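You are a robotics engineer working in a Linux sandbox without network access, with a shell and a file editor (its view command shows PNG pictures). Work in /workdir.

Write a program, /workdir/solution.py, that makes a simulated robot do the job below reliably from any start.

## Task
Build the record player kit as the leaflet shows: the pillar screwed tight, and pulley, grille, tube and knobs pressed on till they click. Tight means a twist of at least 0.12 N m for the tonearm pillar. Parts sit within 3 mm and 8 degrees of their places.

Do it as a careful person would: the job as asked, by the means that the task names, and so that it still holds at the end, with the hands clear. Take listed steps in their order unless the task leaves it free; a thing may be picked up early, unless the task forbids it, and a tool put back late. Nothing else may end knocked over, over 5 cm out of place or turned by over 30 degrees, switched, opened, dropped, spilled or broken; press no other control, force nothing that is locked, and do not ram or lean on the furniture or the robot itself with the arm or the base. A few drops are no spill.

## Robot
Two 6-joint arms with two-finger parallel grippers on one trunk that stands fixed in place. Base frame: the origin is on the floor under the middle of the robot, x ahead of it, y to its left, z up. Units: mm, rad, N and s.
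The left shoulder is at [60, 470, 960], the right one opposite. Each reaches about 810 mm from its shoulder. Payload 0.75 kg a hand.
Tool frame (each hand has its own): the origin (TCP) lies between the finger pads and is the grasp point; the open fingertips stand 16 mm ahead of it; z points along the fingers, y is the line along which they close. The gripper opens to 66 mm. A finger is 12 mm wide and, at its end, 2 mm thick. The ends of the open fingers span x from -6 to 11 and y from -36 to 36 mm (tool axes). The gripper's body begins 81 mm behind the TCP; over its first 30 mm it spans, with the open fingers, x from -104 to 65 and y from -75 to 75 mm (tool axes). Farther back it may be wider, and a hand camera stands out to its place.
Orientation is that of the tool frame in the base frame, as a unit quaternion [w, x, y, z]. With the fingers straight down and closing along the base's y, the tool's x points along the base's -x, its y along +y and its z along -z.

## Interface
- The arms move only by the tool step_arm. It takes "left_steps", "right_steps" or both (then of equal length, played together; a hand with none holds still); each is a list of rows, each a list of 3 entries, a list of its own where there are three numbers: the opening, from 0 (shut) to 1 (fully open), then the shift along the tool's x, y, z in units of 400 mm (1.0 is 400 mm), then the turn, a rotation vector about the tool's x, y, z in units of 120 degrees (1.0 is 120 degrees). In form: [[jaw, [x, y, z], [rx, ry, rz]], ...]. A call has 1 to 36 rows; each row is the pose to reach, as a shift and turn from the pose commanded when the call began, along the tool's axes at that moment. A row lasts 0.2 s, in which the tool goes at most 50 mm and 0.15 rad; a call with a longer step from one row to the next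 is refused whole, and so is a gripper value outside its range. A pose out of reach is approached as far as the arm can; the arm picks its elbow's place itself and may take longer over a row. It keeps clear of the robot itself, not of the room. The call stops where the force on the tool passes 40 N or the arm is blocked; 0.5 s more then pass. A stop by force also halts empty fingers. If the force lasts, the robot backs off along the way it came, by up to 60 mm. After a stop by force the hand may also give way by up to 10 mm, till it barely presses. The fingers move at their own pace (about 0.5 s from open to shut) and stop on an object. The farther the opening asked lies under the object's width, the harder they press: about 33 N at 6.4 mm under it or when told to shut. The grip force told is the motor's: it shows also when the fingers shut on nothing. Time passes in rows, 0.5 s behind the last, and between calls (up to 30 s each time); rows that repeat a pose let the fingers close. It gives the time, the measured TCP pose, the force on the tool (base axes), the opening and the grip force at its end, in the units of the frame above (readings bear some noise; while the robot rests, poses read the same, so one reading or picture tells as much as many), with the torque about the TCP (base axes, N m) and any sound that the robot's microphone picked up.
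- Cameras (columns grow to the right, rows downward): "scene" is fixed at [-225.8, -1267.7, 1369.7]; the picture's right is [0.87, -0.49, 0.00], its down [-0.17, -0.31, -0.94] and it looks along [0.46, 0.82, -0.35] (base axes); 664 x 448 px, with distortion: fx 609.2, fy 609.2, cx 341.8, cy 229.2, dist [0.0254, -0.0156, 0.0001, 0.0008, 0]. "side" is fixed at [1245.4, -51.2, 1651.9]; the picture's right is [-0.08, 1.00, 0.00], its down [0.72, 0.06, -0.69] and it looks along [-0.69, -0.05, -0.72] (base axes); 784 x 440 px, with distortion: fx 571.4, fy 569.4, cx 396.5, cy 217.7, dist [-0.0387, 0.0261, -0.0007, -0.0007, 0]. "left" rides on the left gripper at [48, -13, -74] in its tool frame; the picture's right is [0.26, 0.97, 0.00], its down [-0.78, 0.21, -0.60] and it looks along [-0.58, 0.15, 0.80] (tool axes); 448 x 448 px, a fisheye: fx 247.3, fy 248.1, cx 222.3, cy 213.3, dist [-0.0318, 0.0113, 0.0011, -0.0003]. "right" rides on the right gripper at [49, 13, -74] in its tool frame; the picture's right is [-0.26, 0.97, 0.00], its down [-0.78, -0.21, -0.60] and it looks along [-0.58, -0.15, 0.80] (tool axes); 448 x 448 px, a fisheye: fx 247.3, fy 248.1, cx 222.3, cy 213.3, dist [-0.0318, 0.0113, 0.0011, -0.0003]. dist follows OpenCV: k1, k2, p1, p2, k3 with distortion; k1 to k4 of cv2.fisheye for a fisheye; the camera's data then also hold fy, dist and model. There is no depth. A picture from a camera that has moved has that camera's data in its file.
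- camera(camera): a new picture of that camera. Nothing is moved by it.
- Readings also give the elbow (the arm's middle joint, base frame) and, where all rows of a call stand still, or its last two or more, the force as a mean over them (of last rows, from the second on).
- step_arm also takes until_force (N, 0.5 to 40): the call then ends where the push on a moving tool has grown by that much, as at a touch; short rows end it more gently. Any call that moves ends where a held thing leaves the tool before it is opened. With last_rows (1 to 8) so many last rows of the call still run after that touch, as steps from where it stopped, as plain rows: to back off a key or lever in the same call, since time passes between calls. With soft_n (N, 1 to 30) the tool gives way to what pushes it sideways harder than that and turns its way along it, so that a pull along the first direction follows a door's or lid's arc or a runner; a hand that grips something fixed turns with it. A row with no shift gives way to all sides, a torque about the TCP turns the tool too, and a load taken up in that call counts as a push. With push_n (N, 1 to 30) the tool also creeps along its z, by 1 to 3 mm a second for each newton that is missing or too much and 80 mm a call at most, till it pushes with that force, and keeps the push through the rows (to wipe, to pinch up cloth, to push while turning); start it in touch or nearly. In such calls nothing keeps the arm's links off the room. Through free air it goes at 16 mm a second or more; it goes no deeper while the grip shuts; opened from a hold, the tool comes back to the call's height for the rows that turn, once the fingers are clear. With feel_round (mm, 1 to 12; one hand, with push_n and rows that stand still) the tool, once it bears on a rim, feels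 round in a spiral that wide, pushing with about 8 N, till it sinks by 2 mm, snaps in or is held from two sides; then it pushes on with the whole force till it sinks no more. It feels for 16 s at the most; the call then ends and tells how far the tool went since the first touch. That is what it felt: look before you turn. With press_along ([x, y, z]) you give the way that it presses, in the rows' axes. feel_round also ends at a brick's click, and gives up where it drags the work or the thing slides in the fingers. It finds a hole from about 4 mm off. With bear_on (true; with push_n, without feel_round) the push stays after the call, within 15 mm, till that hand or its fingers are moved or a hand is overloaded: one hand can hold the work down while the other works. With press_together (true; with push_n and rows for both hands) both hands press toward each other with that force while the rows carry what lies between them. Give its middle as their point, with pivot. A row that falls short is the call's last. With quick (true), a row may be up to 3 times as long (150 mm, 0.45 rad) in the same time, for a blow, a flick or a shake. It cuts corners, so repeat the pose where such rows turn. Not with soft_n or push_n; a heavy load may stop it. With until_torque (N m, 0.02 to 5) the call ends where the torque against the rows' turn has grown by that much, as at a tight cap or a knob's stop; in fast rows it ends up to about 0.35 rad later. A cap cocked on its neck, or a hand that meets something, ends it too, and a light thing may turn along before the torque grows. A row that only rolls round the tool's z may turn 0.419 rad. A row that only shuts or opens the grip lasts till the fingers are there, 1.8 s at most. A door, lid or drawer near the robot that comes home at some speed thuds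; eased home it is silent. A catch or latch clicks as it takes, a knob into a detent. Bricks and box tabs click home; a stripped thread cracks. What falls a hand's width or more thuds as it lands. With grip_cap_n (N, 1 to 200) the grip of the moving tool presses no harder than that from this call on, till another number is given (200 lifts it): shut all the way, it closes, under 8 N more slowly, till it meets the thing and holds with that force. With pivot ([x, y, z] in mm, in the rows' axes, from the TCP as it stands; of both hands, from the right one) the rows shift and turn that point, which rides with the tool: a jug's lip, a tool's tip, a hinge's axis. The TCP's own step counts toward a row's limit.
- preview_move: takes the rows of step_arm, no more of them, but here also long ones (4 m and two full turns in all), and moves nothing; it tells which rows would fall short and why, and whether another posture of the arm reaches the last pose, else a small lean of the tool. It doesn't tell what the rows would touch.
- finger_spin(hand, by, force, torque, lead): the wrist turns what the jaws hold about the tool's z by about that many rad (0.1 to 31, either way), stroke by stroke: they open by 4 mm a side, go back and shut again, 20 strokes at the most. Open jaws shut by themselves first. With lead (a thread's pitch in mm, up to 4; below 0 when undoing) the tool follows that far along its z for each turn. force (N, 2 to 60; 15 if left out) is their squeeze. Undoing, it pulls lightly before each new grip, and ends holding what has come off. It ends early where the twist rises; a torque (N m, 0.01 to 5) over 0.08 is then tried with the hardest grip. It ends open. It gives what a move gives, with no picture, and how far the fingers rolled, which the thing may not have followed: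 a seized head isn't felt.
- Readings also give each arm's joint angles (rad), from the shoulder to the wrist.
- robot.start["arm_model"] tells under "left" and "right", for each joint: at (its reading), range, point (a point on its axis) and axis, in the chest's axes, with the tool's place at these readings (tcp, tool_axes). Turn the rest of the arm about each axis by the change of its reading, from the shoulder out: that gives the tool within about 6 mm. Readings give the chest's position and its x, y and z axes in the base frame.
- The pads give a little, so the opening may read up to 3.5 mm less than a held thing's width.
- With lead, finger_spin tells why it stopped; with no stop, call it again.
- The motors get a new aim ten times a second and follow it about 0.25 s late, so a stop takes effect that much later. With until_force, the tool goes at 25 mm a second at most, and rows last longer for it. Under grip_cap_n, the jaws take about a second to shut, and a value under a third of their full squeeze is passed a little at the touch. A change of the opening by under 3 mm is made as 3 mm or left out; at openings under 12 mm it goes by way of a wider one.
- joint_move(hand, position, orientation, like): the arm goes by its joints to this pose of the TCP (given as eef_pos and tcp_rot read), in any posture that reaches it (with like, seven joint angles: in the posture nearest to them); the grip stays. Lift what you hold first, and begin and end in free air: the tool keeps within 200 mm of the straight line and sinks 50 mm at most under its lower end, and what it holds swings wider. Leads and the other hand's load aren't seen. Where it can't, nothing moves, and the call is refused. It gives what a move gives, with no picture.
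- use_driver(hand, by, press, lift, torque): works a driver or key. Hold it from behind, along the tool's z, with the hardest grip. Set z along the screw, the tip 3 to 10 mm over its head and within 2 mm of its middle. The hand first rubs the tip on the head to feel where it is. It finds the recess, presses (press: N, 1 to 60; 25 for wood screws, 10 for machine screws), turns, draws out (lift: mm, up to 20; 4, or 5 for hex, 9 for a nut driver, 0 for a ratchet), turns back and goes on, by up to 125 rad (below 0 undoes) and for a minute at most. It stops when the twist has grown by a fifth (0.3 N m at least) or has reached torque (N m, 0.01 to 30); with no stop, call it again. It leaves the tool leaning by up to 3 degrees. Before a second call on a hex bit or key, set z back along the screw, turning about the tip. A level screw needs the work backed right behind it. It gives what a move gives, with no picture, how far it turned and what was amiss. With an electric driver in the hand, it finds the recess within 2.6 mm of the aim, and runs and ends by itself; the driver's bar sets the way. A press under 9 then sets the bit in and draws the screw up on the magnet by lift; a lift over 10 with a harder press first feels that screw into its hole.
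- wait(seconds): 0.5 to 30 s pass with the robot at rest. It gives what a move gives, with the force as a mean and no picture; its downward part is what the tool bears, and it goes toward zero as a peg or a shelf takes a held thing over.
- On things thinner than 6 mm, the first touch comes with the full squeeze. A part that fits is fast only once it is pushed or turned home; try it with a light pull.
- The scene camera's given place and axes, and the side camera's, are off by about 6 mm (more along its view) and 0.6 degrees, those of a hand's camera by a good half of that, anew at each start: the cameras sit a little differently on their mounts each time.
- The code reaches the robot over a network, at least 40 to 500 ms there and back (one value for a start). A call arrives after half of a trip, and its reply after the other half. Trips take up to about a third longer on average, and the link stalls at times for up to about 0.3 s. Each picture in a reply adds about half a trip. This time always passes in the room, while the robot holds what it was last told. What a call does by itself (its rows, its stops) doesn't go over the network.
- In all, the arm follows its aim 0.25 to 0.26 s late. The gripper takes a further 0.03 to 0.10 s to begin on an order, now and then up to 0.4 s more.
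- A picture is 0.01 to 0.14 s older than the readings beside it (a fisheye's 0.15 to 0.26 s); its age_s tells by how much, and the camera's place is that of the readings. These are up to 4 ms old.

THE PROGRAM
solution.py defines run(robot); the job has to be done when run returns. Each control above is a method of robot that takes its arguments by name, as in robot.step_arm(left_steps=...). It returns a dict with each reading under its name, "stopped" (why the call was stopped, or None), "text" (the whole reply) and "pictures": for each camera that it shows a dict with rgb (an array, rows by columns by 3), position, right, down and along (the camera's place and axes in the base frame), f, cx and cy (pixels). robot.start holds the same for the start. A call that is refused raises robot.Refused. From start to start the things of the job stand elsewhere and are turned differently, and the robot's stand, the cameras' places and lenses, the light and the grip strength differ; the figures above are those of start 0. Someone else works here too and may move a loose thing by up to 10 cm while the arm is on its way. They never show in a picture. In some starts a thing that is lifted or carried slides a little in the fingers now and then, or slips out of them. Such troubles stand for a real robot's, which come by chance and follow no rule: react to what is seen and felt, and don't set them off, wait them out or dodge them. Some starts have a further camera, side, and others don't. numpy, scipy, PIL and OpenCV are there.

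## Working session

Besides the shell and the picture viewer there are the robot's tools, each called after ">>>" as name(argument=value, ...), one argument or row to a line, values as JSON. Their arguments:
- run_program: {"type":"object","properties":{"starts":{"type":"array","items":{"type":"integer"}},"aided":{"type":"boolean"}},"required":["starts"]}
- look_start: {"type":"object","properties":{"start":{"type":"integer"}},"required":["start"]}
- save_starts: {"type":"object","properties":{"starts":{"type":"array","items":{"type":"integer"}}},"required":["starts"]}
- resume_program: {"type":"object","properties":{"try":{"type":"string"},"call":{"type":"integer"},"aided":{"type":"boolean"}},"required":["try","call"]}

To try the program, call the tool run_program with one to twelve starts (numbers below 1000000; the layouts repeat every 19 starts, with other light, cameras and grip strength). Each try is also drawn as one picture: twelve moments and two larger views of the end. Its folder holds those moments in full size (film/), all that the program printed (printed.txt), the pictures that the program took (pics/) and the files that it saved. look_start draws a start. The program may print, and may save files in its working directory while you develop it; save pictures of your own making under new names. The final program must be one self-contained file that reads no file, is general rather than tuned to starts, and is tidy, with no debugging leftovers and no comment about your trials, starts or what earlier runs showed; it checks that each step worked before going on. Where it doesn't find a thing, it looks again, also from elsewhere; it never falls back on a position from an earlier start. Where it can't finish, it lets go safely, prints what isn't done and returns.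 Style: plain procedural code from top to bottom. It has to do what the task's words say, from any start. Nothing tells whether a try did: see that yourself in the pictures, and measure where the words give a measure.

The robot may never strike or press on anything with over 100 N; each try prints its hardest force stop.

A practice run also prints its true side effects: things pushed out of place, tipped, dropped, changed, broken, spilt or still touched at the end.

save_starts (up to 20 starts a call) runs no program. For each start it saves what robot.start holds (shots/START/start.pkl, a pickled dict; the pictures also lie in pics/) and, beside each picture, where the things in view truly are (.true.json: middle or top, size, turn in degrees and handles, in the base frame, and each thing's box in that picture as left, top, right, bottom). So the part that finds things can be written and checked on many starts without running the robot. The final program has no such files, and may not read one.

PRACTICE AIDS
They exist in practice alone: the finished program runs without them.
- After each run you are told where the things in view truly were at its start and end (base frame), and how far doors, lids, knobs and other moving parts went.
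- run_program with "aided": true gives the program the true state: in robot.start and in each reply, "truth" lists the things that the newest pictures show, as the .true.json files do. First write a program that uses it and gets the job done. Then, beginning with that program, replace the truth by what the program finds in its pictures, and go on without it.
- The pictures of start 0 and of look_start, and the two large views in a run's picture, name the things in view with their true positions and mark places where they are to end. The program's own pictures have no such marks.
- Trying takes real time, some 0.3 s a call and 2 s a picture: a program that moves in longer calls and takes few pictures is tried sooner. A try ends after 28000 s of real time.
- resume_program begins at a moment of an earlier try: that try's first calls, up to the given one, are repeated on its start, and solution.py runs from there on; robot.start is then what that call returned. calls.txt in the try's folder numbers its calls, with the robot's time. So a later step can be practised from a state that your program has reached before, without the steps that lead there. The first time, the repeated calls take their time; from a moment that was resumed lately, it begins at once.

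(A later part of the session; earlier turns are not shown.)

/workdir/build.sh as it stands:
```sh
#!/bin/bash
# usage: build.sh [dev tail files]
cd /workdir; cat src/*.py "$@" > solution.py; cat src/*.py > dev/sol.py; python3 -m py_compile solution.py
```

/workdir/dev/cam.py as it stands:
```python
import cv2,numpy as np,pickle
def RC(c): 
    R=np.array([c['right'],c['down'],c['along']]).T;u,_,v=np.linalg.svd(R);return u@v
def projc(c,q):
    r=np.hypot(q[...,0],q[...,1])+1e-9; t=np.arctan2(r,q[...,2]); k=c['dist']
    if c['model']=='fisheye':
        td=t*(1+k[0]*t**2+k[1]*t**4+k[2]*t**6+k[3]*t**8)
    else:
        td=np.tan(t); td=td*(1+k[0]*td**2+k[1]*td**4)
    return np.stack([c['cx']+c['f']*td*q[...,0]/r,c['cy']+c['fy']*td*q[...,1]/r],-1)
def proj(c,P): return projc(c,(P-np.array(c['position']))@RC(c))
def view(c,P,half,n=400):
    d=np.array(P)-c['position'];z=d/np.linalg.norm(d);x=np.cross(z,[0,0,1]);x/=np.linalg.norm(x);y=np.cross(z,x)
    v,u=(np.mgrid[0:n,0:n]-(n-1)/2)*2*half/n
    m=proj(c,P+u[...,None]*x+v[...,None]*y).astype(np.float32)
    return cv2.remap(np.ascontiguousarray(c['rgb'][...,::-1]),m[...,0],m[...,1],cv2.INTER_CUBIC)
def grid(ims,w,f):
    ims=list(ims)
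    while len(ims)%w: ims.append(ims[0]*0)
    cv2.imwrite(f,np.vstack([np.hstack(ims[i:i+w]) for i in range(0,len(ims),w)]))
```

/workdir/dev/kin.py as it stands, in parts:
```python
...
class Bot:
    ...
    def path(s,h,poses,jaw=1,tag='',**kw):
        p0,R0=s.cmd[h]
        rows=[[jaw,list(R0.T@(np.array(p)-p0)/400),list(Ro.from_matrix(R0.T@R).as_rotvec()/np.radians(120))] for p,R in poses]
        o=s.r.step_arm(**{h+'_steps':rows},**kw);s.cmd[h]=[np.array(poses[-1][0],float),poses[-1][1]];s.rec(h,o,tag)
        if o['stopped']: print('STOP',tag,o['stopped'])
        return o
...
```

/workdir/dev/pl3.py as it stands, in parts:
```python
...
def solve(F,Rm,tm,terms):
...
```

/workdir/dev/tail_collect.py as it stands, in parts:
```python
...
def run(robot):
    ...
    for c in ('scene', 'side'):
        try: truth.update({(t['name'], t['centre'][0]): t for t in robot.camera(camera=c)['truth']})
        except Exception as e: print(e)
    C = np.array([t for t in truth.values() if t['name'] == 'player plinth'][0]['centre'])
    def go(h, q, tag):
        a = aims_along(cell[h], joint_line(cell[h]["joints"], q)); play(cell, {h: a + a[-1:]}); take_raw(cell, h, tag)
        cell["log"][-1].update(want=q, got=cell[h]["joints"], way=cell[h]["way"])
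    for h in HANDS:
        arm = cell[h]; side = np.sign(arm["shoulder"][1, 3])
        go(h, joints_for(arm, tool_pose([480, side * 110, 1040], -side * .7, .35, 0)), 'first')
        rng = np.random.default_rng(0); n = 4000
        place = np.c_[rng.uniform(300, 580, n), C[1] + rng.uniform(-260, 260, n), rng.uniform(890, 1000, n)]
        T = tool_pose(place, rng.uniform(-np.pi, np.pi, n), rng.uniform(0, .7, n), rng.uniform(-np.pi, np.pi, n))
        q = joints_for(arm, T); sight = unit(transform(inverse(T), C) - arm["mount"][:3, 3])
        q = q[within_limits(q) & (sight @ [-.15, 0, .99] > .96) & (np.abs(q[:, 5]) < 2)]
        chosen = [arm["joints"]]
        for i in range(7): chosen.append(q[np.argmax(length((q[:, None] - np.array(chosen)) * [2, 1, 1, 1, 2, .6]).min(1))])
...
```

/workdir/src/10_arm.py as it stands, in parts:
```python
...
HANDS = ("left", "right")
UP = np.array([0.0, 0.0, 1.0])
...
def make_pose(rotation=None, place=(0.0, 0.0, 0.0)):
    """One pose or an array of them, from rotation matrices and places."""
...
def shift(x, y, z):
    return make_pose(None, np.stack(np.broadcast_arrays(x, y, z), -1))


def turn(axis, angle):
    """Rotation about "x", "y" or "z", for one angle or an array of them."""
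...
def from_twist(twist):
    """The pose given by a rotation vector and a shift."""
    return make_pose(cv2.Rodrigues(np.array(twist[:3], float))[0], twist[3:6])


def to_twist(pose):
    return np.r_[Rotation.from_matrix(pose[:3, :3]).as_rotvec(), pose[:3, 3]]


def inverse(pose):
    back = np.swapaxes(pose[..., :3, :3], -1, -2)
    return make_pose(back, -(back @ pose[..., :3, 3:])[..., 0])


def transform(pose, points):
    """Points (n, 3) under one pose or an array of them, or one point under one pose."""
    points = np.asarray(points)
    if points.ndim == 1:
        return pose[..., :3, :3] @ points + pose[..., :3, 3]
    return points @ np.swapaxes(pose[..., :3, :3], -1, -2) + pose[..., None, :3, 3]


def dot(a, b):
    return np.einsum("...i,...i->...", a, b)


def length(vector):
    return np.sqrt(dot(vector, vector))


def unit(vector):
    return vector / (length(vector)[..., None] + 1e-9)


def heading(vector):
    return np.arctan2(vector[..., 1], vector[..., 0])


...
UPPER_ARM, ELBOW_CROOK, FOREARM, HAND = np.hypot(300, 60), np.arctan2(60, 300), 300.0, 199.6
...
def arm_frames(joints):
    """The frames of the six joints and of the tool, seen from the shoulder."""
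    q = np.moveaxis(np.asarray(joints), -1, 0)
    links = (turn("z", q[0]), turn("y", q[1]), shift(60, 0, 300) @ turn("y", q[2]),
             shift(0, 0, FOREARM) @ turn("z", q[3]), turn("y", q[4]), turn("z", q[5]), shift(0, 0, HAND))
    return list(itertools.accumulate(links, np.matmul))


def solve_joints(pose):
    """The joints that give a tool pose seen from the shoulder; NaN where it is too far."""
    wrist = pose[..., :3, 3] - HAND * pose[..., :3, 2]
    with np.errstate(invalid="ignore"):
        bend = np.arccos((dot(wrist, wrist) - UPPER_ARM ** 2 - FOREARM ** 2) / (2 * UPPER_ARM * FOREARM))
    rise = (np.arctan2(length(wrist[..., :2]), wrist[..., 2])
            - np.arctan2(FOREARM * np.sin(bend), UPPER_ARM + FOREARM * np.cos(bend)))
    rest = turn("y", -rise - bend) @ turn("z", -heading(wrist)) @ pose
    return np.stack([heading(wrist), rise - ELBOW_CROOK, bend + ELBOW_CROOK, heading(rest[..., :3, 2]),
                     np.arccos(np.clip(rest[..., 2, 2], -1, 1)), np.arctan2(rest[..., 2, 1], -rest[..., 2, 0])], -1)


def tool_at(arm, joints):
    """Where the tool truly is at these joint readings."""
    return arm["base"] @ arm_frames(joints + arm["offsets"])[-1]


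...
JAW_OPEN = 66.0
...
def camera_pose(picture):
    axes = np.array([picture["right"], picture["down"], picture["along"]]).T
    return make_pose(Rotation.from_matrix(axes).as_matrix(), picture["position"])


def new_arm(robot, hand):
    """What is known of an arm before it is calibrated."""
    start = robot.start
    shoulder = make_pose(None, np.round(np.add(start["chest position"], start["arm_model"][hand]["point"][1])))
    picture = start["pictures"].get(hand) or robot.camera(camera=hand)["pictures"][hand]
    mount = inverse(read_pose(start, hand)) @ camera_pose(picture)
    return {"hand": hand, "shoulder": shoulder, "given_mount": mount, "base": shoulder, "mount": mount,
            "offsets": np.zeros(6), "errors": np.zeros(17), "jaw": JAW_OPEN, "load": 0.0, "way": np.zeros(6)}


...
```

View /workdir/v/a.png

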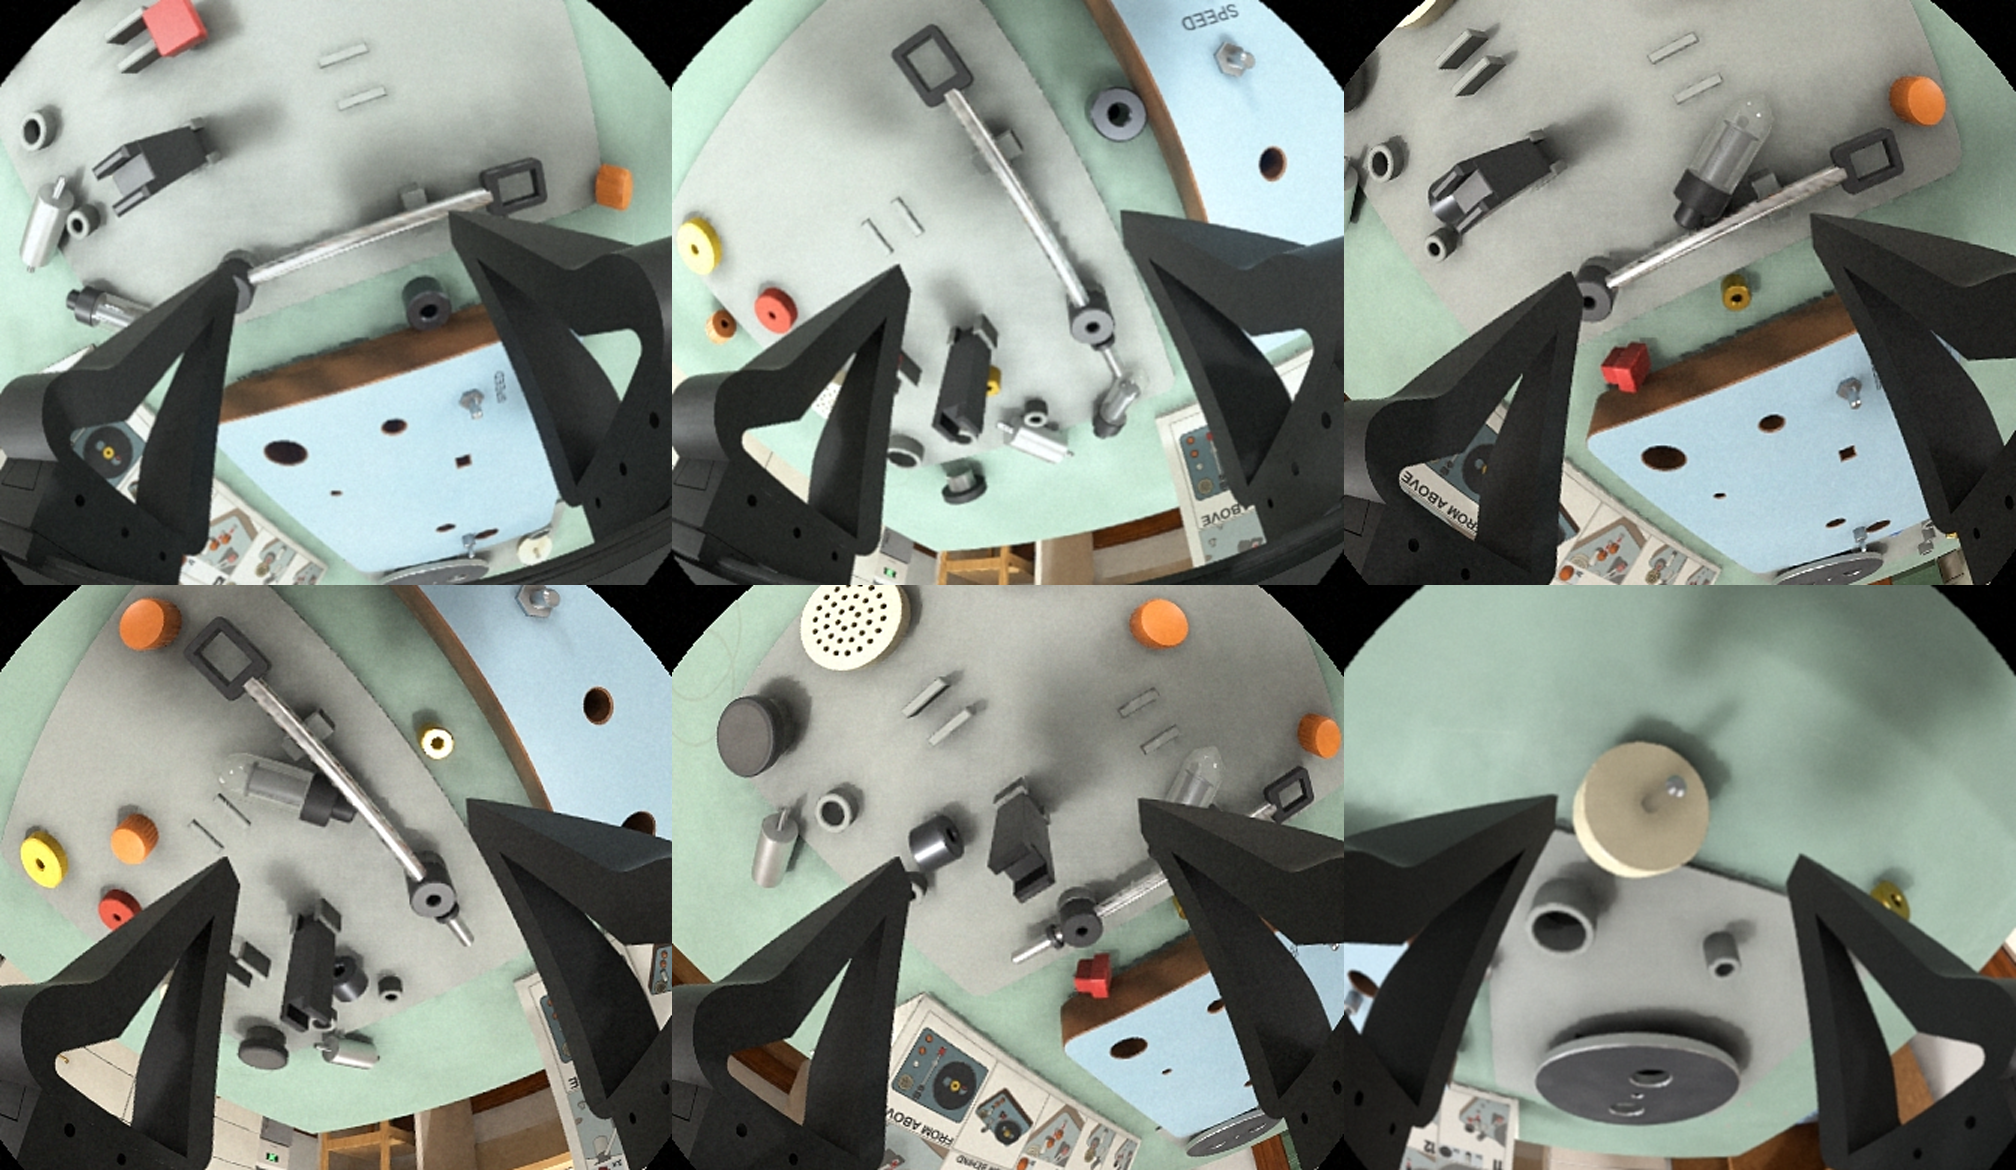

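```bash
cd /workdir && python3 - <<'E'
import re
s=open('src/10_arm.py').read()
s=s.replace('''    """The joints that give a tool pose seen from the shoulder; NaN where it is too far."""''','''    """The joints that give a tool pose seen from the shoulder; a straight arm where it is too far."""''')
s=s.replace('''    with np.errstate(invalid="ignore"):
        bend = np.arccos((dot(wrist, wrist) - UPPER_ARM ** 2 - FOREARM ** 2) / (2 * UPPER_ARM * FOREARM))
''','''    bend = np.arccos(np.clip((dot(wrist, wrist) - UPPER_ARM ** 2 - FOREARM ** 2) / (2 * UPPER_ARM * FOREARM), -1, 1))
''')
open('src/10_arm.py','w').write(s)
E
cat > src/20_shapes.py <<'E'


# ---------------------------------------------------------------- shapes

SKY, GREY, METAL, DARK, CREAM, RED, ORANGE, BRASS, YELLOW, BLUE, GLASS = range(11)
LOOKS = np.array([    # by finish: hue and its spread (degrees), least and most saturation, least and most brightness
    [205, 25, 0.13, 0.45, 0.45, 2.0],
    [0, 180, 0.0, 0.08, 0.3, 0.8],
    [0, 180, 0.0, 0.1, 0.3, 2.0],
    [0, 180, 0.0, 0.25, 0.0, 0.33],
    [45, 20, 0.1, 0.35, 0.5, 2.0],
    [3, 9, 0.4, 1.0, 0.25, 2.0],
    [25, 7, 0.55, 1.0, 0.3, 2.0],
    [44, 9, 0.55, 1.0, 0.2, 2.0],
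    [53, 8, 0.4, 1.0, 0.55, 2.0],
    [220, 12, 0.45, 1.0, 0.25, 2.0]], np.float32)
SOLID = np.dtype([("frame", float, (4, 4)), ("half", float, 3), ("corner", float), ("finish", int)])
EDGE = np.dtype([("point", float, 3), ("along", float, 3), ("out", float, 3), ("face", float, 3),
                 ("other face", float, 3), ("sharp", bool), ("finish", int)])
SKIN = np.dtype([("point", float, 3), ("out", float, 3), ("finish", int)])
HERE = np.eye(4)


def spaced(low, high, step):
    count = int(np.ceil((high - low) / step - 1e-6))
    return low + (high - low) * (np.arange(count) + 0.5) / max(count, 1)


def level(angle):
    return np.stack([np.cos(angle), np.sin(angle), 0 * angle], -1)


def records(kind, frame, points, *fields):
    """A table of edge or skin samples, with its points and directions taken out of their frame."""
    table = np.zeros(len(points), kind)
    table["point"] = transform(frame, points)
    for name, field in zip(kind.names[1:], fields):
        table[name] = field @ frame[:3, :3].T if kind[name].shape else field
    return table


def outline(half_x, half_y, corner, step):
    """Points and outward normals round a rectangle with rounded corners."""
    core = np.array([half_x - corner, half_y - corner, 0])
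    normals = [level(spaced(0, 2 * np.pi, min(step / corner, 0.7)))] if corner else []
    points = [np.sign(normal) * core + corner * normal for normal in normals]
    for normal in np.round(level(np.arange(4) * np.pi / 2)):
        along = np.abs(np.cross(UP, normal))
        points.append(normal * (core + corner) + np.outer(spaced(-core @ along, core @ along, step), along))
        normals.append(np.tile(normal, (len(points[-1]), 1)))
    return np.vstack(points), np.vstack(normals)


def block(finish, half_x, half_y, low, high, frame=HERE, corner=0.0):
    """A solid with samples of its edges and of its skin."""
    step = max(2.5, (half_x + half_y) / 40)
    core = np.array([half_x - corner, half_y - corner, 0])
    solid = np.array([(frame @ shift(0, 0, (low + high) / 2), (half_x, half_y, (high - low) / 2), corner, finish)], SOLID)
    rim, out = outline(half_x, half_y, corner, step)
    edges, skin = [], []
    for z, cap in ((low, -UP), (high, UP)):
        edges.append(records(EDGE, frame, rim + z * UP, np.cross(UP, out), out + cap, out, cap, True, finish))
        skin += [records(SKIN, frame, rim[::skip] * share + z * UP, cap, finish) for skip, share in ((2, 0.85), (3, 0.6))]
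    facet = np.pi / (32 if corner else 4)
    angles = spaced(0, 2 * np.pi, 2 * facet)
    for z in spaced(low, high, step):
        points = np.sign(level(angles)) * core + corner * level(angles) + z * UP
        edges.append(records(EDGE, frame, points, UP, level(angles), level(angles - facet), level(angles + facet),
                             not corner, finish))
    skin += [records(SKIN, frame, rim[::2] + z * UP, out[::2], finish) for z in spaced(low, high, 2 * step)]
    shown = slice(0 if finish == GLASS else None)
    return {"solids": solid, "edges": np.concatenate(edges)[shown], "skin": np.concatenate(skin)[shown],
            "hull": np.vstack([table["point"][::2] for table in edges[:2] + skin[4:]])}


def rod(finish, radius, low, high, frame=HERE):
    return block(finish, radius, radius, low, high, frame, radius)


def mark(finish, half_x, half_y, corner, frame, side=1):
    """The border of a patch on a face, or with side -1 of a hole in it."""
    rim, out = outline(half_x, half_y, corner, max(2.5, (half_x + half_y) / 40))
    return {"edges": records(EDGE, frame, rim, np.cross(UP, out), side * out, UP, -UP, True, finish)}


def bore(finish, radius, x, y, z, frame=HERE):
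    return mark(finish, radius, radius, radius, frame @ shift(x, y, z), -1)


def plain(piece):
    """The piece as an obstacle only."""
    return {"solids": piece["solids"], "hull": piece["hull"]}


def gaps(solids, points):
    """The signed distance from each solid to each point."""
    return gaps_within(solids, transform(inverse(solids["frame"]), points))


def gaps_within(solids, local):
    beyond = np.abs(local) - solids["half"][:, None]
    corner = solids["corner"][:, None]
    x, y, z = beyond[..., 0] + corner, beyond[..., 1] + corner, beyond[..., 2]
    flat = np.hypot(np.maximum(x, 0), np.maximum(y, 0)) + np.minimum(np.maximum(x, y), 0) - corner
    return np.hypot(np.maximum(flat, 0), np.maximum(z, 0)) + np.minimum(np.maximum(flat, z), 0)


def join(*pieces):
    """One shape from pieces, without the samples that lie on or in another piece."""
    shape = {key: np.concatenate([piece[key] for piece in pieces if key in piece]) for key in ("solids", "hull")}
    for key in ("edges", "skin"):
        table = np.concatenate([piece[key] for piece in pieces if key in piece])
        shape[key] = table[(gaps(opaque(shape["solids"]), table["point"]) < 0.05).sum(0) < 2]
    return shape


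def opaque(solids):
    return solids[solids["finish"] != GLASS]


def placed(solids, pose):
    solids = solids.copy()
    solids["frame"] = pose @ solids["frame"]
    return solids
E
cat > src/25_kit.py <<'E'


# ---------------------------------------------------------------- the kit

TABLE, TRAY_HEIGHT, PLINTH_HEIGHT = 740.0, 6.0, 40.0
FLIP, ALONG_Y = turn("x", np.pi), turn("x", -np.pi / 2)
MOTOR_AT, BUSH_AT, POST_AT, PILLAR_AT, REST_AT = (-105, -36), (-55, 0), (-93, -18), (55, 62), (55, -28)
SPEAKER_AT, TUBE_AT, KNOBS_AT = (112, 72), (112, 5), ((117, -42), (117, -86))

SHAPES = {
    "plinth": join(
        plain(block(SKY, 150, 110, -PLINTH_HEIGHT, 0, corner=16)), mark(SKY, 149, 109, 15, HERE),
        {"skin": block(SKY, 149, 109, 0, 0)["skin"]}, mark(SKY, 7, 5, 0, shift(*REST_AT, 0), -1),
        bore(SKY, 13, *MOTOR_AT, 0), bore(SKY, 9, *BUSH_AT, 0), bore(SKY, 4.1, *PILLAR_AT, 0),
        bore(SKY, 13, *SPEAKER_AT, 0), bore(SKY, 7, *TUBE_AT, 0),
        plain(rod(METAL, 6, 0, 9, shift(*POST_AT, 0))), plain(rod(METAL, 2.5, 9, 24, shift(*POST_AT, 0))),
        *[plain(rod(METAL, radius, 0, top, shift(*at, 0))) for at in KNOBS_AT for radius, top in ((7, 3), (3, 15))]),
    "left tray": join(
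        block(GREY, 150, 125, -TRAY_HEIGHT, 0, corner=12), rod(GREY, 13.5, 0, 19, shift(-110, 82, 0)),
        rod(GREY, 8.5, 0, 21, shift(-110, 0, 0)), rod(GREY, 17.5, 0, 21, shift(-110, -83, 0)),
        bore(GREY, 9.5, -110, 82, 19), bore(GREY, 4.5, -110, 0, 21), bore(GREY, 13.5, -110, -83, 21),
        plain(rod(GREY, 20, 0, 14, shift(50, 0, 0)))),
    "right tray": join(
        block(GREY, 150, 125, -TRAY_HEIGHT, 0, corner=12), rod(GREY, 8, 0, 13, shift(115, 30, 0)),
        rod(GREY, 11, 0, 13, shift(115, -30, 0)), rod(GREY, 17.5, 0, 15, shift(115, -93, 0)),
        bore(GREY, 4.5, 115, 30, 13), bore(GREY, 7.5, 115, -30, 13)),
    "motor": join(rod(BLUE, 15, 0, 9), rod(METAL, 12, -20, 0), rod(METAL, 2, 9, 21)),
    "bush": join(rod(BRASS, 14, 0, 9), rod(BRASS, 8, -18, 0), bore(BRASS, 4.5, 0, 0, 9), bore(BRASS, 4.5, 0, 0, 18, FLIP)),
    "idler": join(rod(RED, 15, 0, 11), bore(RED, 3.5, 0, 0, 11), bore(RED, 3.5, 0, 0, 0, FLIP)),
    "pulley": join(rod(BRASS, 7, 0, 14), bore(BRASS, 2.7, 0, 0, 14), bore(BRASS, 2.7, 0, 0, 0, FLIP)),
    "hub": join(rod(CREAM, 25, 0, 16), rod(METAL, 3.5, -20, 0), rod(METAL, 3.5, 16, 40)),
    "platter": join(rod(DARK, 85, 0, 10), bore(DARK, 15, 35, 0, 10), bore(DARK, 15, -35, 0, 10), bore(DARK, 4.5, 0, 0, 10)),
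    "adapter": join(rod(YELLOW, 19, 0, 11), bore(YELLOW, 4.5, 0, 0, 11), bore(YELLOW, 4.5, 0, 0, 0, FLIP)),
    "rest": join(block(DARK, 9, 7, 0, 46), block(DARK, 6, 4, -12, 0),
                 *[block(DARK, 1.5, 7, 46, 58, shift(x, 0, 0)) for x in (-7.5, 7.5)]),
    "pillar": join(rod(METAL, 11.5, 0, 42), rod(METAL, 3, -12, 0), rod(METAL, 2.5, 42, 58)),
    "tonearm": join(
        rod(DARK, 11, -8, 8), bore(DARK, 3.5, 0, 0, 8), rod(METAL, 4, -122, -11, ALONG_Y),
        rod(DARK, 6, 14, 18, ALONG_Y), rod(METAL, 3.5, 11, 42, ALONG_Y),
        *[block(DARK, 2, 15, -4, 4, shift(x, -137, 0)) for x in (-9, 9)],
        *[block(DARK, 7, 2.5, -4, 4, shift(0, y, 0)) for y in (-149.5, -124.5)]),
    "counterweight": join(rod(DARK, 12, 0, 18), bore(DARK, 4.5, 0, 0, 18), bore(DARK, 4.5, 0, 0, 0, FLIP)),
    "cartridge": join(block(RED, 9, 12, 0, 12), block(RED, 6, 9, -12, 0)),
    "tube": join(rod(DARK, 11, 0, 12), rod(DARK, 6, -11, 0), rod(METAL, 7, 12, 38), rod(GLASS, 10, 12, 54)),
    "speaker": join(rod(DARK, 21, 0, 9), rod(METAL, 12, -14, 0)),
    "grille": join(rod(CREAM, 25, 0, 14)),
    "knob": join(rod(ORANGE, 11, 0, 16), bore(ORANGE, 4, 0, 0, 0, FLIP)),
}

FINGER = np.array([    # sections of a finger: z, least and most x, inner and outer y from the pad
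    [15.5, -1.3, 8.8, 0.0, 2.5],
    [0.0, -5.8, 11.7, 0.0, 9.5],
    [-38.0, -20.0, 19.0, 4.0, 28.0],
    [-53.0, -26.0, 27.0, 6.0, 33.0],
    [-75.0, -25.0, 25.0, 0.0, 40.0]])


def finger_sections(heights, width):
    """The corners of both fingers at these tool heights: finger, height, corner, xyz."""
    low, high, inner, outer = (np.interp(-heights, -FINGER[:, 0], column) for column in FINGER.T[1:])
    corners = np.array([(x, y + width / 2, heights) for x, y in ((low, inner), (high, inner), (high, outer), (low, outer))])
    return corners.transpose(2, 0, 1) * np.array([[1, 1, 1], [1, -1, 1]])[:, None, None]
E
cat > src/30_vision.py <<'E'


# ---------------------------------------------------------------- pictures

TABLE_COLOUR = np.array([0.47, 0.57, 0.49], np.float32)
NO_SOLIDS = np.zeros(0, SOLID)
EDGE_BIAS = 0.3    # pixels by which a bright area bleeds into a dark one


def lens(view, local):
    """The pixels of points that are given in the camera's frame."""
    radial = length(local[..., :2]) + 1e-9
    angle = np.arctan2(radial, local[..., 2])
    scale = angle * np.polyval(view["bend"], angle ** 2) / radial
    return (local[..., :2] * scale[..., None] * view["focal"] + view["centre"]).astype(np.float32)


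def project(view, points, pose=HERE):
    return lens(view, transform(inverse(view["pose"]) @ pose, points))


def sample(image, pixels, mode=cv2.INTER_LINEAR):
    if not pixels.size:
        return np.zeros(pixels.shape[:-1] + image.shape[2:], image.dtype)
    values = cv2.remap(image, pixels.reshape(len(pixels), -1, 2).astype(np.float32), None, mode)
    return values.reshape(pixels.shape[:-1] + image.shape[2:])


def make_view(arm, picture):
    """A hand camera's picture with its pose, the pixels that the hand leaves free, and balanced colours."""
    tool = make_pose((camera_pose(picture) @ inverse(arm["given_mount"]))[:3, :3], arm["read"][:3, 3])
    view = {"hand": arm["hand"], "joints": solve_joints(inverse(arm["shoulder"]) @ tool), "width": arm["width"],
            "focal": np.array([picture["f"], picture["fy"]]), "centre": np.array([picture["cx"], picture["cy"]]),
            "bend": np.r_[picture["dist"][::-1], 1.0]}
    place_view(arm, view)
    rgb = picture["rgb"].astype(np.float32)
    pixels = cv2.blur(rgb, (5, 5))[view["free"] > 0][::7]
    red, green, blue = pixels.T
    table = pixels[(green > 0.545 * (red + blue)) & (green > np.maximum(red, blue)) & (green < 1.6 * np.minimum(red, blue))]
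    if len(table) > 200:
        arm["table colour"] = np.median(table[table[:, 1] >= np.median(table[:, 1])], 0)
    view["rgb"] = rgb * TABLE_COLOUR / arm["table colour"]
    view["glare"] = (rgb[..., :2].min(-1) > 238).astype(np.float32)
    return view


def place_view(arm, view):
    """Give a view the pose and the finger mask that follow from its arm's calibration."""
    view["tool"] = tool_at(arm, view["joints"])
    view["pose"] = view["tool"] @ arm["mount"]
    free = np.zeros((448, 448), np.uint8)
    cv2.circle(free, tuple(int(v) for v in view["centre"]), 247, 1, -1)
    free[385:] = 0
    for finger in project(view, finger_sections(np.linspace(15.5, -75, 13), view["width"]), view["tool"]):
        for ends in zip(finger, finger[1:]):
            cv2.fillConvexPoly(free, cv2.convexHull(np.vstack(ends).round().astype(np.int32)), 0)
    view["free"] = cv2.erode(free, np.ones((5, 5)), borderValue=0)


def likeness(colours, finish):
    """How well colours suit a finish, from 0 to 1."""
    if not colours.size:
        return np.zeros(colours.shape[:-1])
    hsv = cv2.cvtColor(np.maximum(colours, 0).reshape(1, -1, 3), cv2.COLOR_RGB2HSV).reshape(colours.shape)
    hue, saturation, value = np.moveaxis(hsv, -1, 0)
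    middle, spread, pale, vivid, dim, bright = np.moveaxis(LOOKS[finish], -1, 0)
    misses = (np.abs((hue - middle + 180) % 360 - 180) / spread - 1,
              np.maximum((pale - saturation) / (0.04 + 0.3 * pale), (saturation - vivid) / (0.04 + 0.3 * vivid)),
              np.maximum(dim - value, value - bright) / 0.12)
    return np.prod([np.clip(1 - miss, 0, 1) for miss in misses], 0)


def hidden(solids, eye, points):
    """Which points lie behind one of the solids."""
    frames = inverse(solids["frame"])
    start = transform(frames, points + 1.5 * unit(eye - points))
    ray = transform(frames, np.atleast_2d(eye)) - start + 1e-9
    half = solids["half"][:, None] - 0.25
    enter = np.maximum(((-np.sign(ray) * half - start) / ray).max(-1), 0)
    leave = np.minimum(((np.sign(ray) * half - start) / ray).min(-1), 1)
    nearest = np.clip(-dot(start[..., :2], ray[..., :2]) / dot(ray[..., :2], ray[..., :2]), enter, leave)
    return ((enter < leave) & (gaps_within(solids, start + nearest[..., None] * ray) < -0.2)).any(0)


def facing(table, eye):
    """Which samples of a shape face the eye (one or an array of eyes), and which lie on its silhouette."""
    sight = eye[..., None, :] - table["point"]
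    if table.dtype == SKIN:
        front = dot(unit(sight), table["out"]) > 0.3
        return front, front
    one, other = dot(sight, table["face"]) > 0, dot(sight, table["other face"]) > 0
    return (one != other) | (one & other & table["sharp"]), one != other


def in_sight(view, shape, kind, pose, blockers):
    """The edge or skin samples that a view shows, whether they lie on the silhouette, and their pixels."""
    eye = transform(inverse(pose), view["pose"][:3, 3])
    front, contour = facing(shape[kind], eye)
    table, contour = shape[kind][front], contour[front]
    pixels = project(view, table["point"], pose)
    seen = sample(view["free"], pixels, cv2.INTER_NEAREST) > 0
    solids = opaque(np.concatenate([shape["solids"], placed(blockers, inverse(pose))]))
    seen[seen] = ~hidden(solids, eye, table["point"][seen])
    return table[seen], contour[seen], pixels[seen], eye


# ---------------------------------------------------------------- fitting shapes to pictures

def edge_clues(view, shape, pose, blockers, reach):
    """For each edge sample in sight: how a twist of the shape moves it across itself (pixels), its worth,
    and the offsets and strengths of the picture's edges within reach of it."""
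    edges, contour, pixels, eye = in_sight(view, shape, "edges", pose, blockers)
    across = unit(np.cross(edges["point"] - eye, edges["along"]))
    across *= np.sign(dot(across, edges["out"]))[:, None]
    along = unit(project(view, edges["point"] + 0.3 * edges["along"], pose) - pixels)
    normal = along[:, ::-1] * [1, -1]
    gain = dot(project(view, edges["point"] + 0.3 * across, pose) - pixels, normal) / 0.3
    normal *= np.sign(gain)[:, None]
    steps = np.arange(-reach - 2.5, reach + 2.6, 0.5)
    lines = pixels[:, None] + steps[:, None] * normal[:, None]
    one, other = (sample(view["rgb"], lines + side * along[:, None], cv2.INTER_CUBIC) for side in (-0.75, 0.75))
    colours = (one + other) / 2
    change = colours[:, 5:-3] - colours[:, 3:-5] + colours[:, 6:-2] - colours[:, 2:-6]
    slope = np.maximum(length(change) - length(one - other)[:, 4:-4], 0)
    like = likeness(colours, edges["finish"][:, None])
    inside = np.maximum(like, 0.6 * sample(view["glare"], lines))[:, :-8]
    suits = np.where(contour[:, None], 0.2 + 0.35 * inside + 0.45 * np.clip(inside - like[:, 8:], 0, 1), 0.6)
    free = sample(view["free"], lines, cv2.INTER_NEAREST)[:, 4:-4]
    before, peak, after = slope[:, :-2], slope[:, 1:-1], slope[:, 2:]
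    strength = (peak >= before) * (peak > after) * peak ** 2 / (peak ** 2 + 0.13 ** 2) * (suits * free)[:, 1:-1]
    offsets = steps[5:-5] + 0.25 * np.clip((after - before) / np.maximum(2 * peak - before - after, 1e-6), -1, 1)
    offsets += EDGE_BIAS * np.clip(change[:, 1:-1].mean(-1) / 0.5, -1, 1)
    moves = np.c_[np.cross(edges["point"], across), across] * np.abs(gain)[:, None]
    return moves, np.where(contour, 1.0, 0.4), offsets, strength


def stiffness(turns, shifts):
    """The information in a pose that is known to so many rad and mm."""
    return np.diag(np.r_[np.ones(3) * turns, np.ones(3) * shifts] ** -2.0)


def refine(views, shape, pose, trust, blockers=NO_SOLIDS, reaches=(5, 3, 2, 1.5)):
    """Draw a shape onto the edges in the views. Gives its pose and the information that they hold on it."""
    start, information = pose, np.zeros((6, 6))
    for reach in reaches:
        moves, worth, offsets, strength = map(np.concatenate, zip(*[edge_clues(view, shape, pose, blockers, reach) for view in views]))
        rows, twist, strayed = np.arange(len(moves)), np.zeros(6), to_twist(inverse(start) @ pose)
        for spread in reach * np.array([0.7, 0.6, 0.5, 0.4, 0.35]):
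            pull = strength / (1 + ((offsets - (moves @ twist)[:, None]) / spread) ** 2) ** 1.5
            best = pull.argmax(1)
            weighted = moves.T * (worth * pull[rows, best] / spread ** 2)
            information = weighted @ moves
            twist = np.linalg.solve(information + trust, weighted @ offsets[rows, best] - trust @ strayed)
        pose = pose @ from_twist(twist)
    return pose, information


def agreement(views, shape, pose, blockers=NO_SOLIDS):
    """How well the views bear out a shape at a pose by its edges and colours, from 0 to 1."""
    found, sought, alike, tried = 0.0, 5.0, 0.0, 1.0
    for view in views:
        _, worth, offsets, strength = edge_clues(view, shape, pose, blockers, 2)
        found += worth @ (strength * np.exp(-0.5 * offsets ** 2)).max(1)
        sought += worth.sum()
        skin, _, pixels, _ = in_sight(view, shape, "skin", pose, blockers)
        like = likeness(sample(view["rgb"], pixels), skin["finish"])
        alike += np.maximum(like, 0.6 * sample(view["glare"], pixels)).sum()
        tried += len(skin)
    return found / sought * alike / tried


def floor_maps(view, centre, count, grain, finishes):
    """A view laid onto a level grid: its edges in eight directions and its likeness to some finishes.
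    Each map is zero where the view tells nothing."""
    steps = np.arange(-2 * count, 2 * count + 1) * grain / 2
    pixels = project(view, centre + np.stack(np.broadcast_arrays(steps[:, None], steps, 0), -1))
    colours = cv2.GaussianBlur(sample(view["rgb"], pixels), (3, 3), 0.6)
    by_x, by_y = np.gradient(colours, axis=(0, 1))
    cosine, sine = dot(by_x, by_x) - dot(by_y, by_y), 2 * dot(by_x, by_y)
    size = np.hypot(cosine, sine) + 0.04 ** 2
    maps = [cv2.dilate(np.maximum(cosine * c + sine * s, 0) ** 2 / size ** 2, np.ones((3, 3)))[::2, ::2] - 0.25
            for c, s, _ in level(np.arange(8) * np.pi / 4).tolist()]
    glare = 0.6 * sample(view["glare"], pixels[::2, ::2])
    maps += [np.maximum(likeness(colours[::2, ::2], finish), glare) - 0.6 for finish in finishes]
    return np.array(maps, np.float32) * sample(view["free"], pixels[::2, ::2], cv2.INTER_NEAREST)


def search(views, shape, poses, span, grain, count):
    """Slide a shape in each of these poses over the views, up to span sideways. Gives the best few poses."""
    centre = transform(poses, shape["hull"].mean(0)).mean(0)
    slide = int(span / grain)
    extent = slide + int(1.6 * length(shape["hull"] - shape["hull"].mean(0)).max() / grain) + 4
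    finishes = np.unique(shape["skin"]["finish"])
    scores = np.zeros((len(poses), 2 * slide + 1, 2 * slide + 1))
    for view in views:
        maps = floor_maps(view, centre, extent, grain, finishes)
        windows = np.lib.stride_tricks.sliding_window_view(maps, scores.shape[1:], (1, 2))
        eye = view["pose"][:3, 3]
        eyes = transform(inverse(poses), eye)
        for table in (shape["edges"], shape["skin"]):
            which, index = np.nonzero(facing(table, eyes)[1])
            seen = ~hidden(opaque(shape["solids"]), eyes[which], table["point"][index])
            which, shown = which[seen], table[index[seen]]
            rays = dot(poses[which, :3, :3], shown["point"][:, None]) + poses[which, :3, 3] - eye
            spots = (eye - centre + rays * (centre[2] - eye[2]) / rays[:, 2:])[:, :2]
            cells = np.clip(np.round(spots / grain).astype(int) + extent - slide, 0, 2 * (extent - slide))
            if table.dtype == EDGE:
                across = np.cross(rays, dot(poses[which, :3, :3], shown["along"][:, None]))
                layers = np.round(heading(across) * 8 / np.pi).astype(int) % 8
            else:
                layers = 8 + np.searchsorted(finishes, shown["finish"])
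            for rows in np.split(np.arange(len(which)), np.flatnonzero(np.diff(which)) + 1):
                scores[which[rows[:1]]] += windows[layers[rows], cells[rows, 0], cells[rows, 1]].sum(0) / (len(rows) + 1)
    scores = scores.reshape(len(poses), -1)
    x, y = np.array(np.divmod(scores.argmax(1), 2 * slide + 1)) - slide
    best = []
    for pose in (shift(x * grain, y * grain, 0) @ poses)[np.argsort(-scores.max(1))]:
        if len(best) < count and all(np.sum(pose[:3, :3] * other[:3, :3]) < 2.75 for other in best):
            best.append(pose)
    return best
E
cat > src/40_calibration.py <<'E'


# ---------------------------------------------------------------- calibration

ARM_DOUBT = np.r_[0.02, 0.02, 0.03, 0.05, 0.05, 0.05, 0.006, 0.006, 4, 4, 6, 0.006, 0.006, 0.006, 4, 4, 4]


def set_errors(arm, errors):
    """Take on joint offsets and errors in the poses of the arm's base and of its camera."""
    arm["errors"], arm["offsets"] = errors, errors[:6]
    arm["base"] = arm["shoulder"] @ from_twist(np.insert(errors[6:11], 2, 0.0))
    arm["mount"] = arm["given_mount"] @ from_twist(errors[11:])


def sight_plinth(view, guesses):
    """Note in a view where its camera sees the plinth. Tells whether it does so clearly."""
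    shape = SHAPES["plinth"]
    fits = [refine([view], shape, guess, stiffness(0.05, 20), reaches=(12, 8, 5, 3, 2, 1.5)) for guess in guesses]
    scores = [agreement([view], shape, pose) for pose, _ in fits]
    pose, information = fits[np.argmax(scores)]
    doubt = np.linalg.inv(information + stiffness(1, 1000)) + np.linalg.inv(stiffness(0.002, 0.4))
    view["plinth"], view["plinth weight"] = inverse(view["pose"]) @ pose, np.linalg.cholesky(np.linalg.inv(doubt)).T
    view["score"] = max(scores)
    return max(scores) > 0.35 and np.trace(doubt[3:, 3:]) < 4.0


def plinth_misses(cell, views, unknowns):
    """How far the plinth, as each view saw it, lies from where these unknowns put it."""
    for hand, errors in zip(HANDS, np.split(unknowns[3:], 2)):
        set_errors(cell[hand], errors)
    cell["poses"]["plinth"] = shift(*unknowns[:2], TABLE + PLINTH_HEIGHT) @ turn("z", unknowns[2])
    base, offsets, mount = (np.array([cell[view["hand"]][key] for view in views]) for key in ("base", "offsets", "mount"))
    joints, seen, weight = (np.array([view[key] for view in views]) for key in ("joints", "plinth", "plinth weight"))
    miss = inverse(base @ arm_frames(joints + offsets)[-1] @ mount @ seen) @ cell["poses"]["plinth"]
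    return dot(weight, np.c_[Rotation.from_matrix(miss[:, :3, :3]).as_rotvec(), miss[:, :3, 3]][:, None])


def solve_calibration(cell, views):
    """Find the errors of both arms, and the plinth's place, that bring these sightings of it together."""
    plinth = cell["poses"]["plinth"]
    unknowns = np.r_[plinth[:2, 3], heading(plinth[:3, 0]), cell["left"]["errors"], cell["right"]["errors"]]
    doubt = np.r_[1000, 1000, 10, ARM_DOUBT, ARM_DOUBT]
    for tolerance in (1e3, 30, 4, 2, 2):
        misses = plinth_misses(cell, views, unknowns)
        slopes = np.stack([plinth_misses(cell, views, unknowns + nudge) - misses for nudge in np.diag(doubt) * 1e-6], -1) * 1e6
        weights = 1 / (1 + np.mean(misses ** 2, 1) / tolerance ** 2)
        unknowns = unknowns - doubt * np.linalg.solve(
            np.einsum("v,vij,vik->jk", weights, slopes, slopes) + np.eye(len(doubt)),
            np.einsum("v,vij,vi->j", weights, slopes, misses) + unknowns / doubt)
    plinth_misses(cell, views, unknowns)
    for view in cell["views"]:
        place_view(cell[view["hand"]], view)
E
python3 - <<'E'
s=open('/workdir/src/10_arm.py').read()
s=s.replace('''"jaw": JAW_OPEN, "load": 0.0, "way": np.zeros(6)}''','''"jaw": JAW_OPEN, "load": 0.0, "way": np.zeros(6),
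            "table colour": np.array([140, 170, 146], np.float32)}''')
open('/workdir/src/10_arm.py','w').write(s)
E
./build.sh dev/tail_collect.py
cat > dev/dv.py <<'E'
import sys,pickle,time,glob
sys.path.insert(0,'/workdir/dev')
from sol import *
import sol
from cam import grid
np.set_printoptions(precision=2,suppress=True,linewidth=200)
def bgr(v): return np.clip(v['rgb'][...,::-1]*300,0,255).astype(np.uint8)
def draw(v,items,scale=1.5,mask=True):
    im=bgr(v)
    if mask: im[cv2.morphologyEx(v['free'],cv2.MORPH_GRADIENT,np.ones((2,2)))>0]=(255,0,255)
    im=cv2.resize(im,None,fx=scale,fy=scale,interpolation=cv2.INTER_CUBIC)
    for shape,pose in items:
        e,c,px,_=in_sight(v,shape,'edges',pose,NO_SOLIDS)
        for p,k in zip((px+.5)*scale-.5,c): cv2.circle(im,(int(p[0]*8),int(p[1]*8)),6,(0,0,255) if k else (0,200,0),-1,cv2.LINE_AA,3)
    return im
def crop(v,shape,pose,n=240,text='',half=None,dots=True):
    H=transform(pose,shape['hull']);P=(H.max(0)+H.min(0))/2;half=half or length(H-P).max()+6
    eye=v['pose'][:3,3];z=unit(P-eye);x=unit(np.cross(v['pose'][:3,1],z));y=np.cross(z,x)
    b,a=(np.mgrid[0:n,0:n]-(n-1)/2)*2*half/n
    m=project(v,P+a[...,None]*x+b[...,None]*y);im=cv2.remap(bgr(v),m,None,cv2.INTER_CUBIC)
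    if dots:
        e,c,px,_=in_sight(v,shape,'edges',pose,NO_SOLIDS);q=transform(pose,e['point'])-eye
        uv=np.c_[q@x,q@y]/(q@z)[:,None]*length(P-eye)*n/2/half+(n-1)/2
        for p,k in zip(uv,c): cv2.circle(im,(int(p[0]*8),int(p[1]*8)),7,(255,0,255) if k else (0,200,0),-1,cv2.LINE_AA,3)
    cv2.putText(im,text,(2,11),0,.4,(0,0,0),3);cv2.putText(im,text,(2,11),0,.4,(255,255,255),1)
    return im
E
cat > dev/t1.py <<'E'
from dv import *
def load(s):
    D=pickle.load(open(f'/workdir/runs/006_start{s}/log.pkl','rb'));cell={**D['arms'],'poses':{},'views':[]};good=[];out=[]
    for e in D['log']:
        arm=cell[e['hand']];arm.update(read=e['read'],width=e['width']);arm.setdefault('table colour',np.float32([140,170,146]))
        v=make_view(arm,e['picture']);v['tag']=e['tag'];cell['views'].append(v)
        if 'plinth' not in cell['poses']:
            g=search([v],SHAPES['plinth'],shift(510,40,780)@turn('z',np.arange(0,6.28,.08)),170,8,3)
        elif e['tag']!='survey':
            g=search([v],SHAPES['plinth'],cell['poses']['plinth']@turn('z',np.arange(-.15,.16,.03)),50,5,1)+[cell['poses']['plinth']]
        else: g=[cell['poses']['plinth']]
        ok=sight_plinth(v,g);out.append('%s%.2f'%('' if ok else '!',v['score']))
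        if ok:
            good.append(v);cell['poses'].setdefault('plinth',v['pose']@v['plinth'])
            if e['tag']!='survey': solve_calibration(cell,good)
    solve_calibration(cell,good)
    print(s,' '.join(out))
    cell['truth']=D['truth'];P=cell['poses']['plinth']
    E=np.array([to_twist(inverse(P)@v['pose']@v['plinth']) for v in good])*[1e3,1e3,1e3,1,1,1]
    t=[t for t in D['truth'] if 'plinth' in t['name']][0]
    print('  plinth',P[:2,3]-t['centre'][:2],round(np.degrees(heading(P[:3,0]))-t['yaw'],1),'rms',np.sqrt((E**2).mean(0)),[cell[h]['mount'][:3,3] for h in HANDS])
    return cell
if __name__=='__main__':
    for s in map(int,sys.argv[1:]):
        t=time.time();cell=load(s);pickle.dump(cell,open(f'/workdir/dev/cell{s}.pkl','wb'))
    print(time.time()-t)
    grid([draw(v,[(SHAPES['plinth'],cell['poses']['plinth'])],1.1) for v in cell['views'][:8]],4,'/workdir/v/a.png')
E
export OMP_NUM_THREADS=1; python3 dev/t1.py 20 21
```

```text
20 !0.24 !0.14 !0.18 !0.11 !0.24 !0.07 !0.25 0.39 !0.18 !0.19 !0.31 !0.28 !0.34 !0.27 !0.69 !0.30 !0.07 !0.00 !0.23 !0.00 0.44 0.39 0.79 0.77 0.70 0.37 0.37 0.49 !0.29 0.40 !0.30 !0.28 0.39 0.46 !0.23 !0.47 !0.59 !0.26 !0.00 !0.00
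  plinth [ 5.59 -0.05] -0.2 rms [1.6  1.49 1.15 0.59 1.12 0.85] [array([ 50.5 , -12.7 , -75.48]), array([ 51.03,  12.67, -79.11])]
21 !0.21 0.39 0.70 0.70 0.44 0.55 !0.08 0.77 0.44 0.70 !0.26 0.61 0.60 !0.19 !0.51 !0.00 !0.21 !0.00 !0.00 !0.00 0.66 0.80 0.79 0.75 0.69 0.64 0.79 0.74 0.67 0.65 0.67 0.78 0.78 0.64 !0.00 !0.55 !0.00 !0.00 !0.00 !0.00
  plinth [-3.51  0.52] -0.0 rms [4.17 4.56 2.23 1.01 0.68 1.08] [array([ 43.83, -11.62, -71.9 ]), array([ 47.59,  12.75, -75.24])]
4.692861557006836
```

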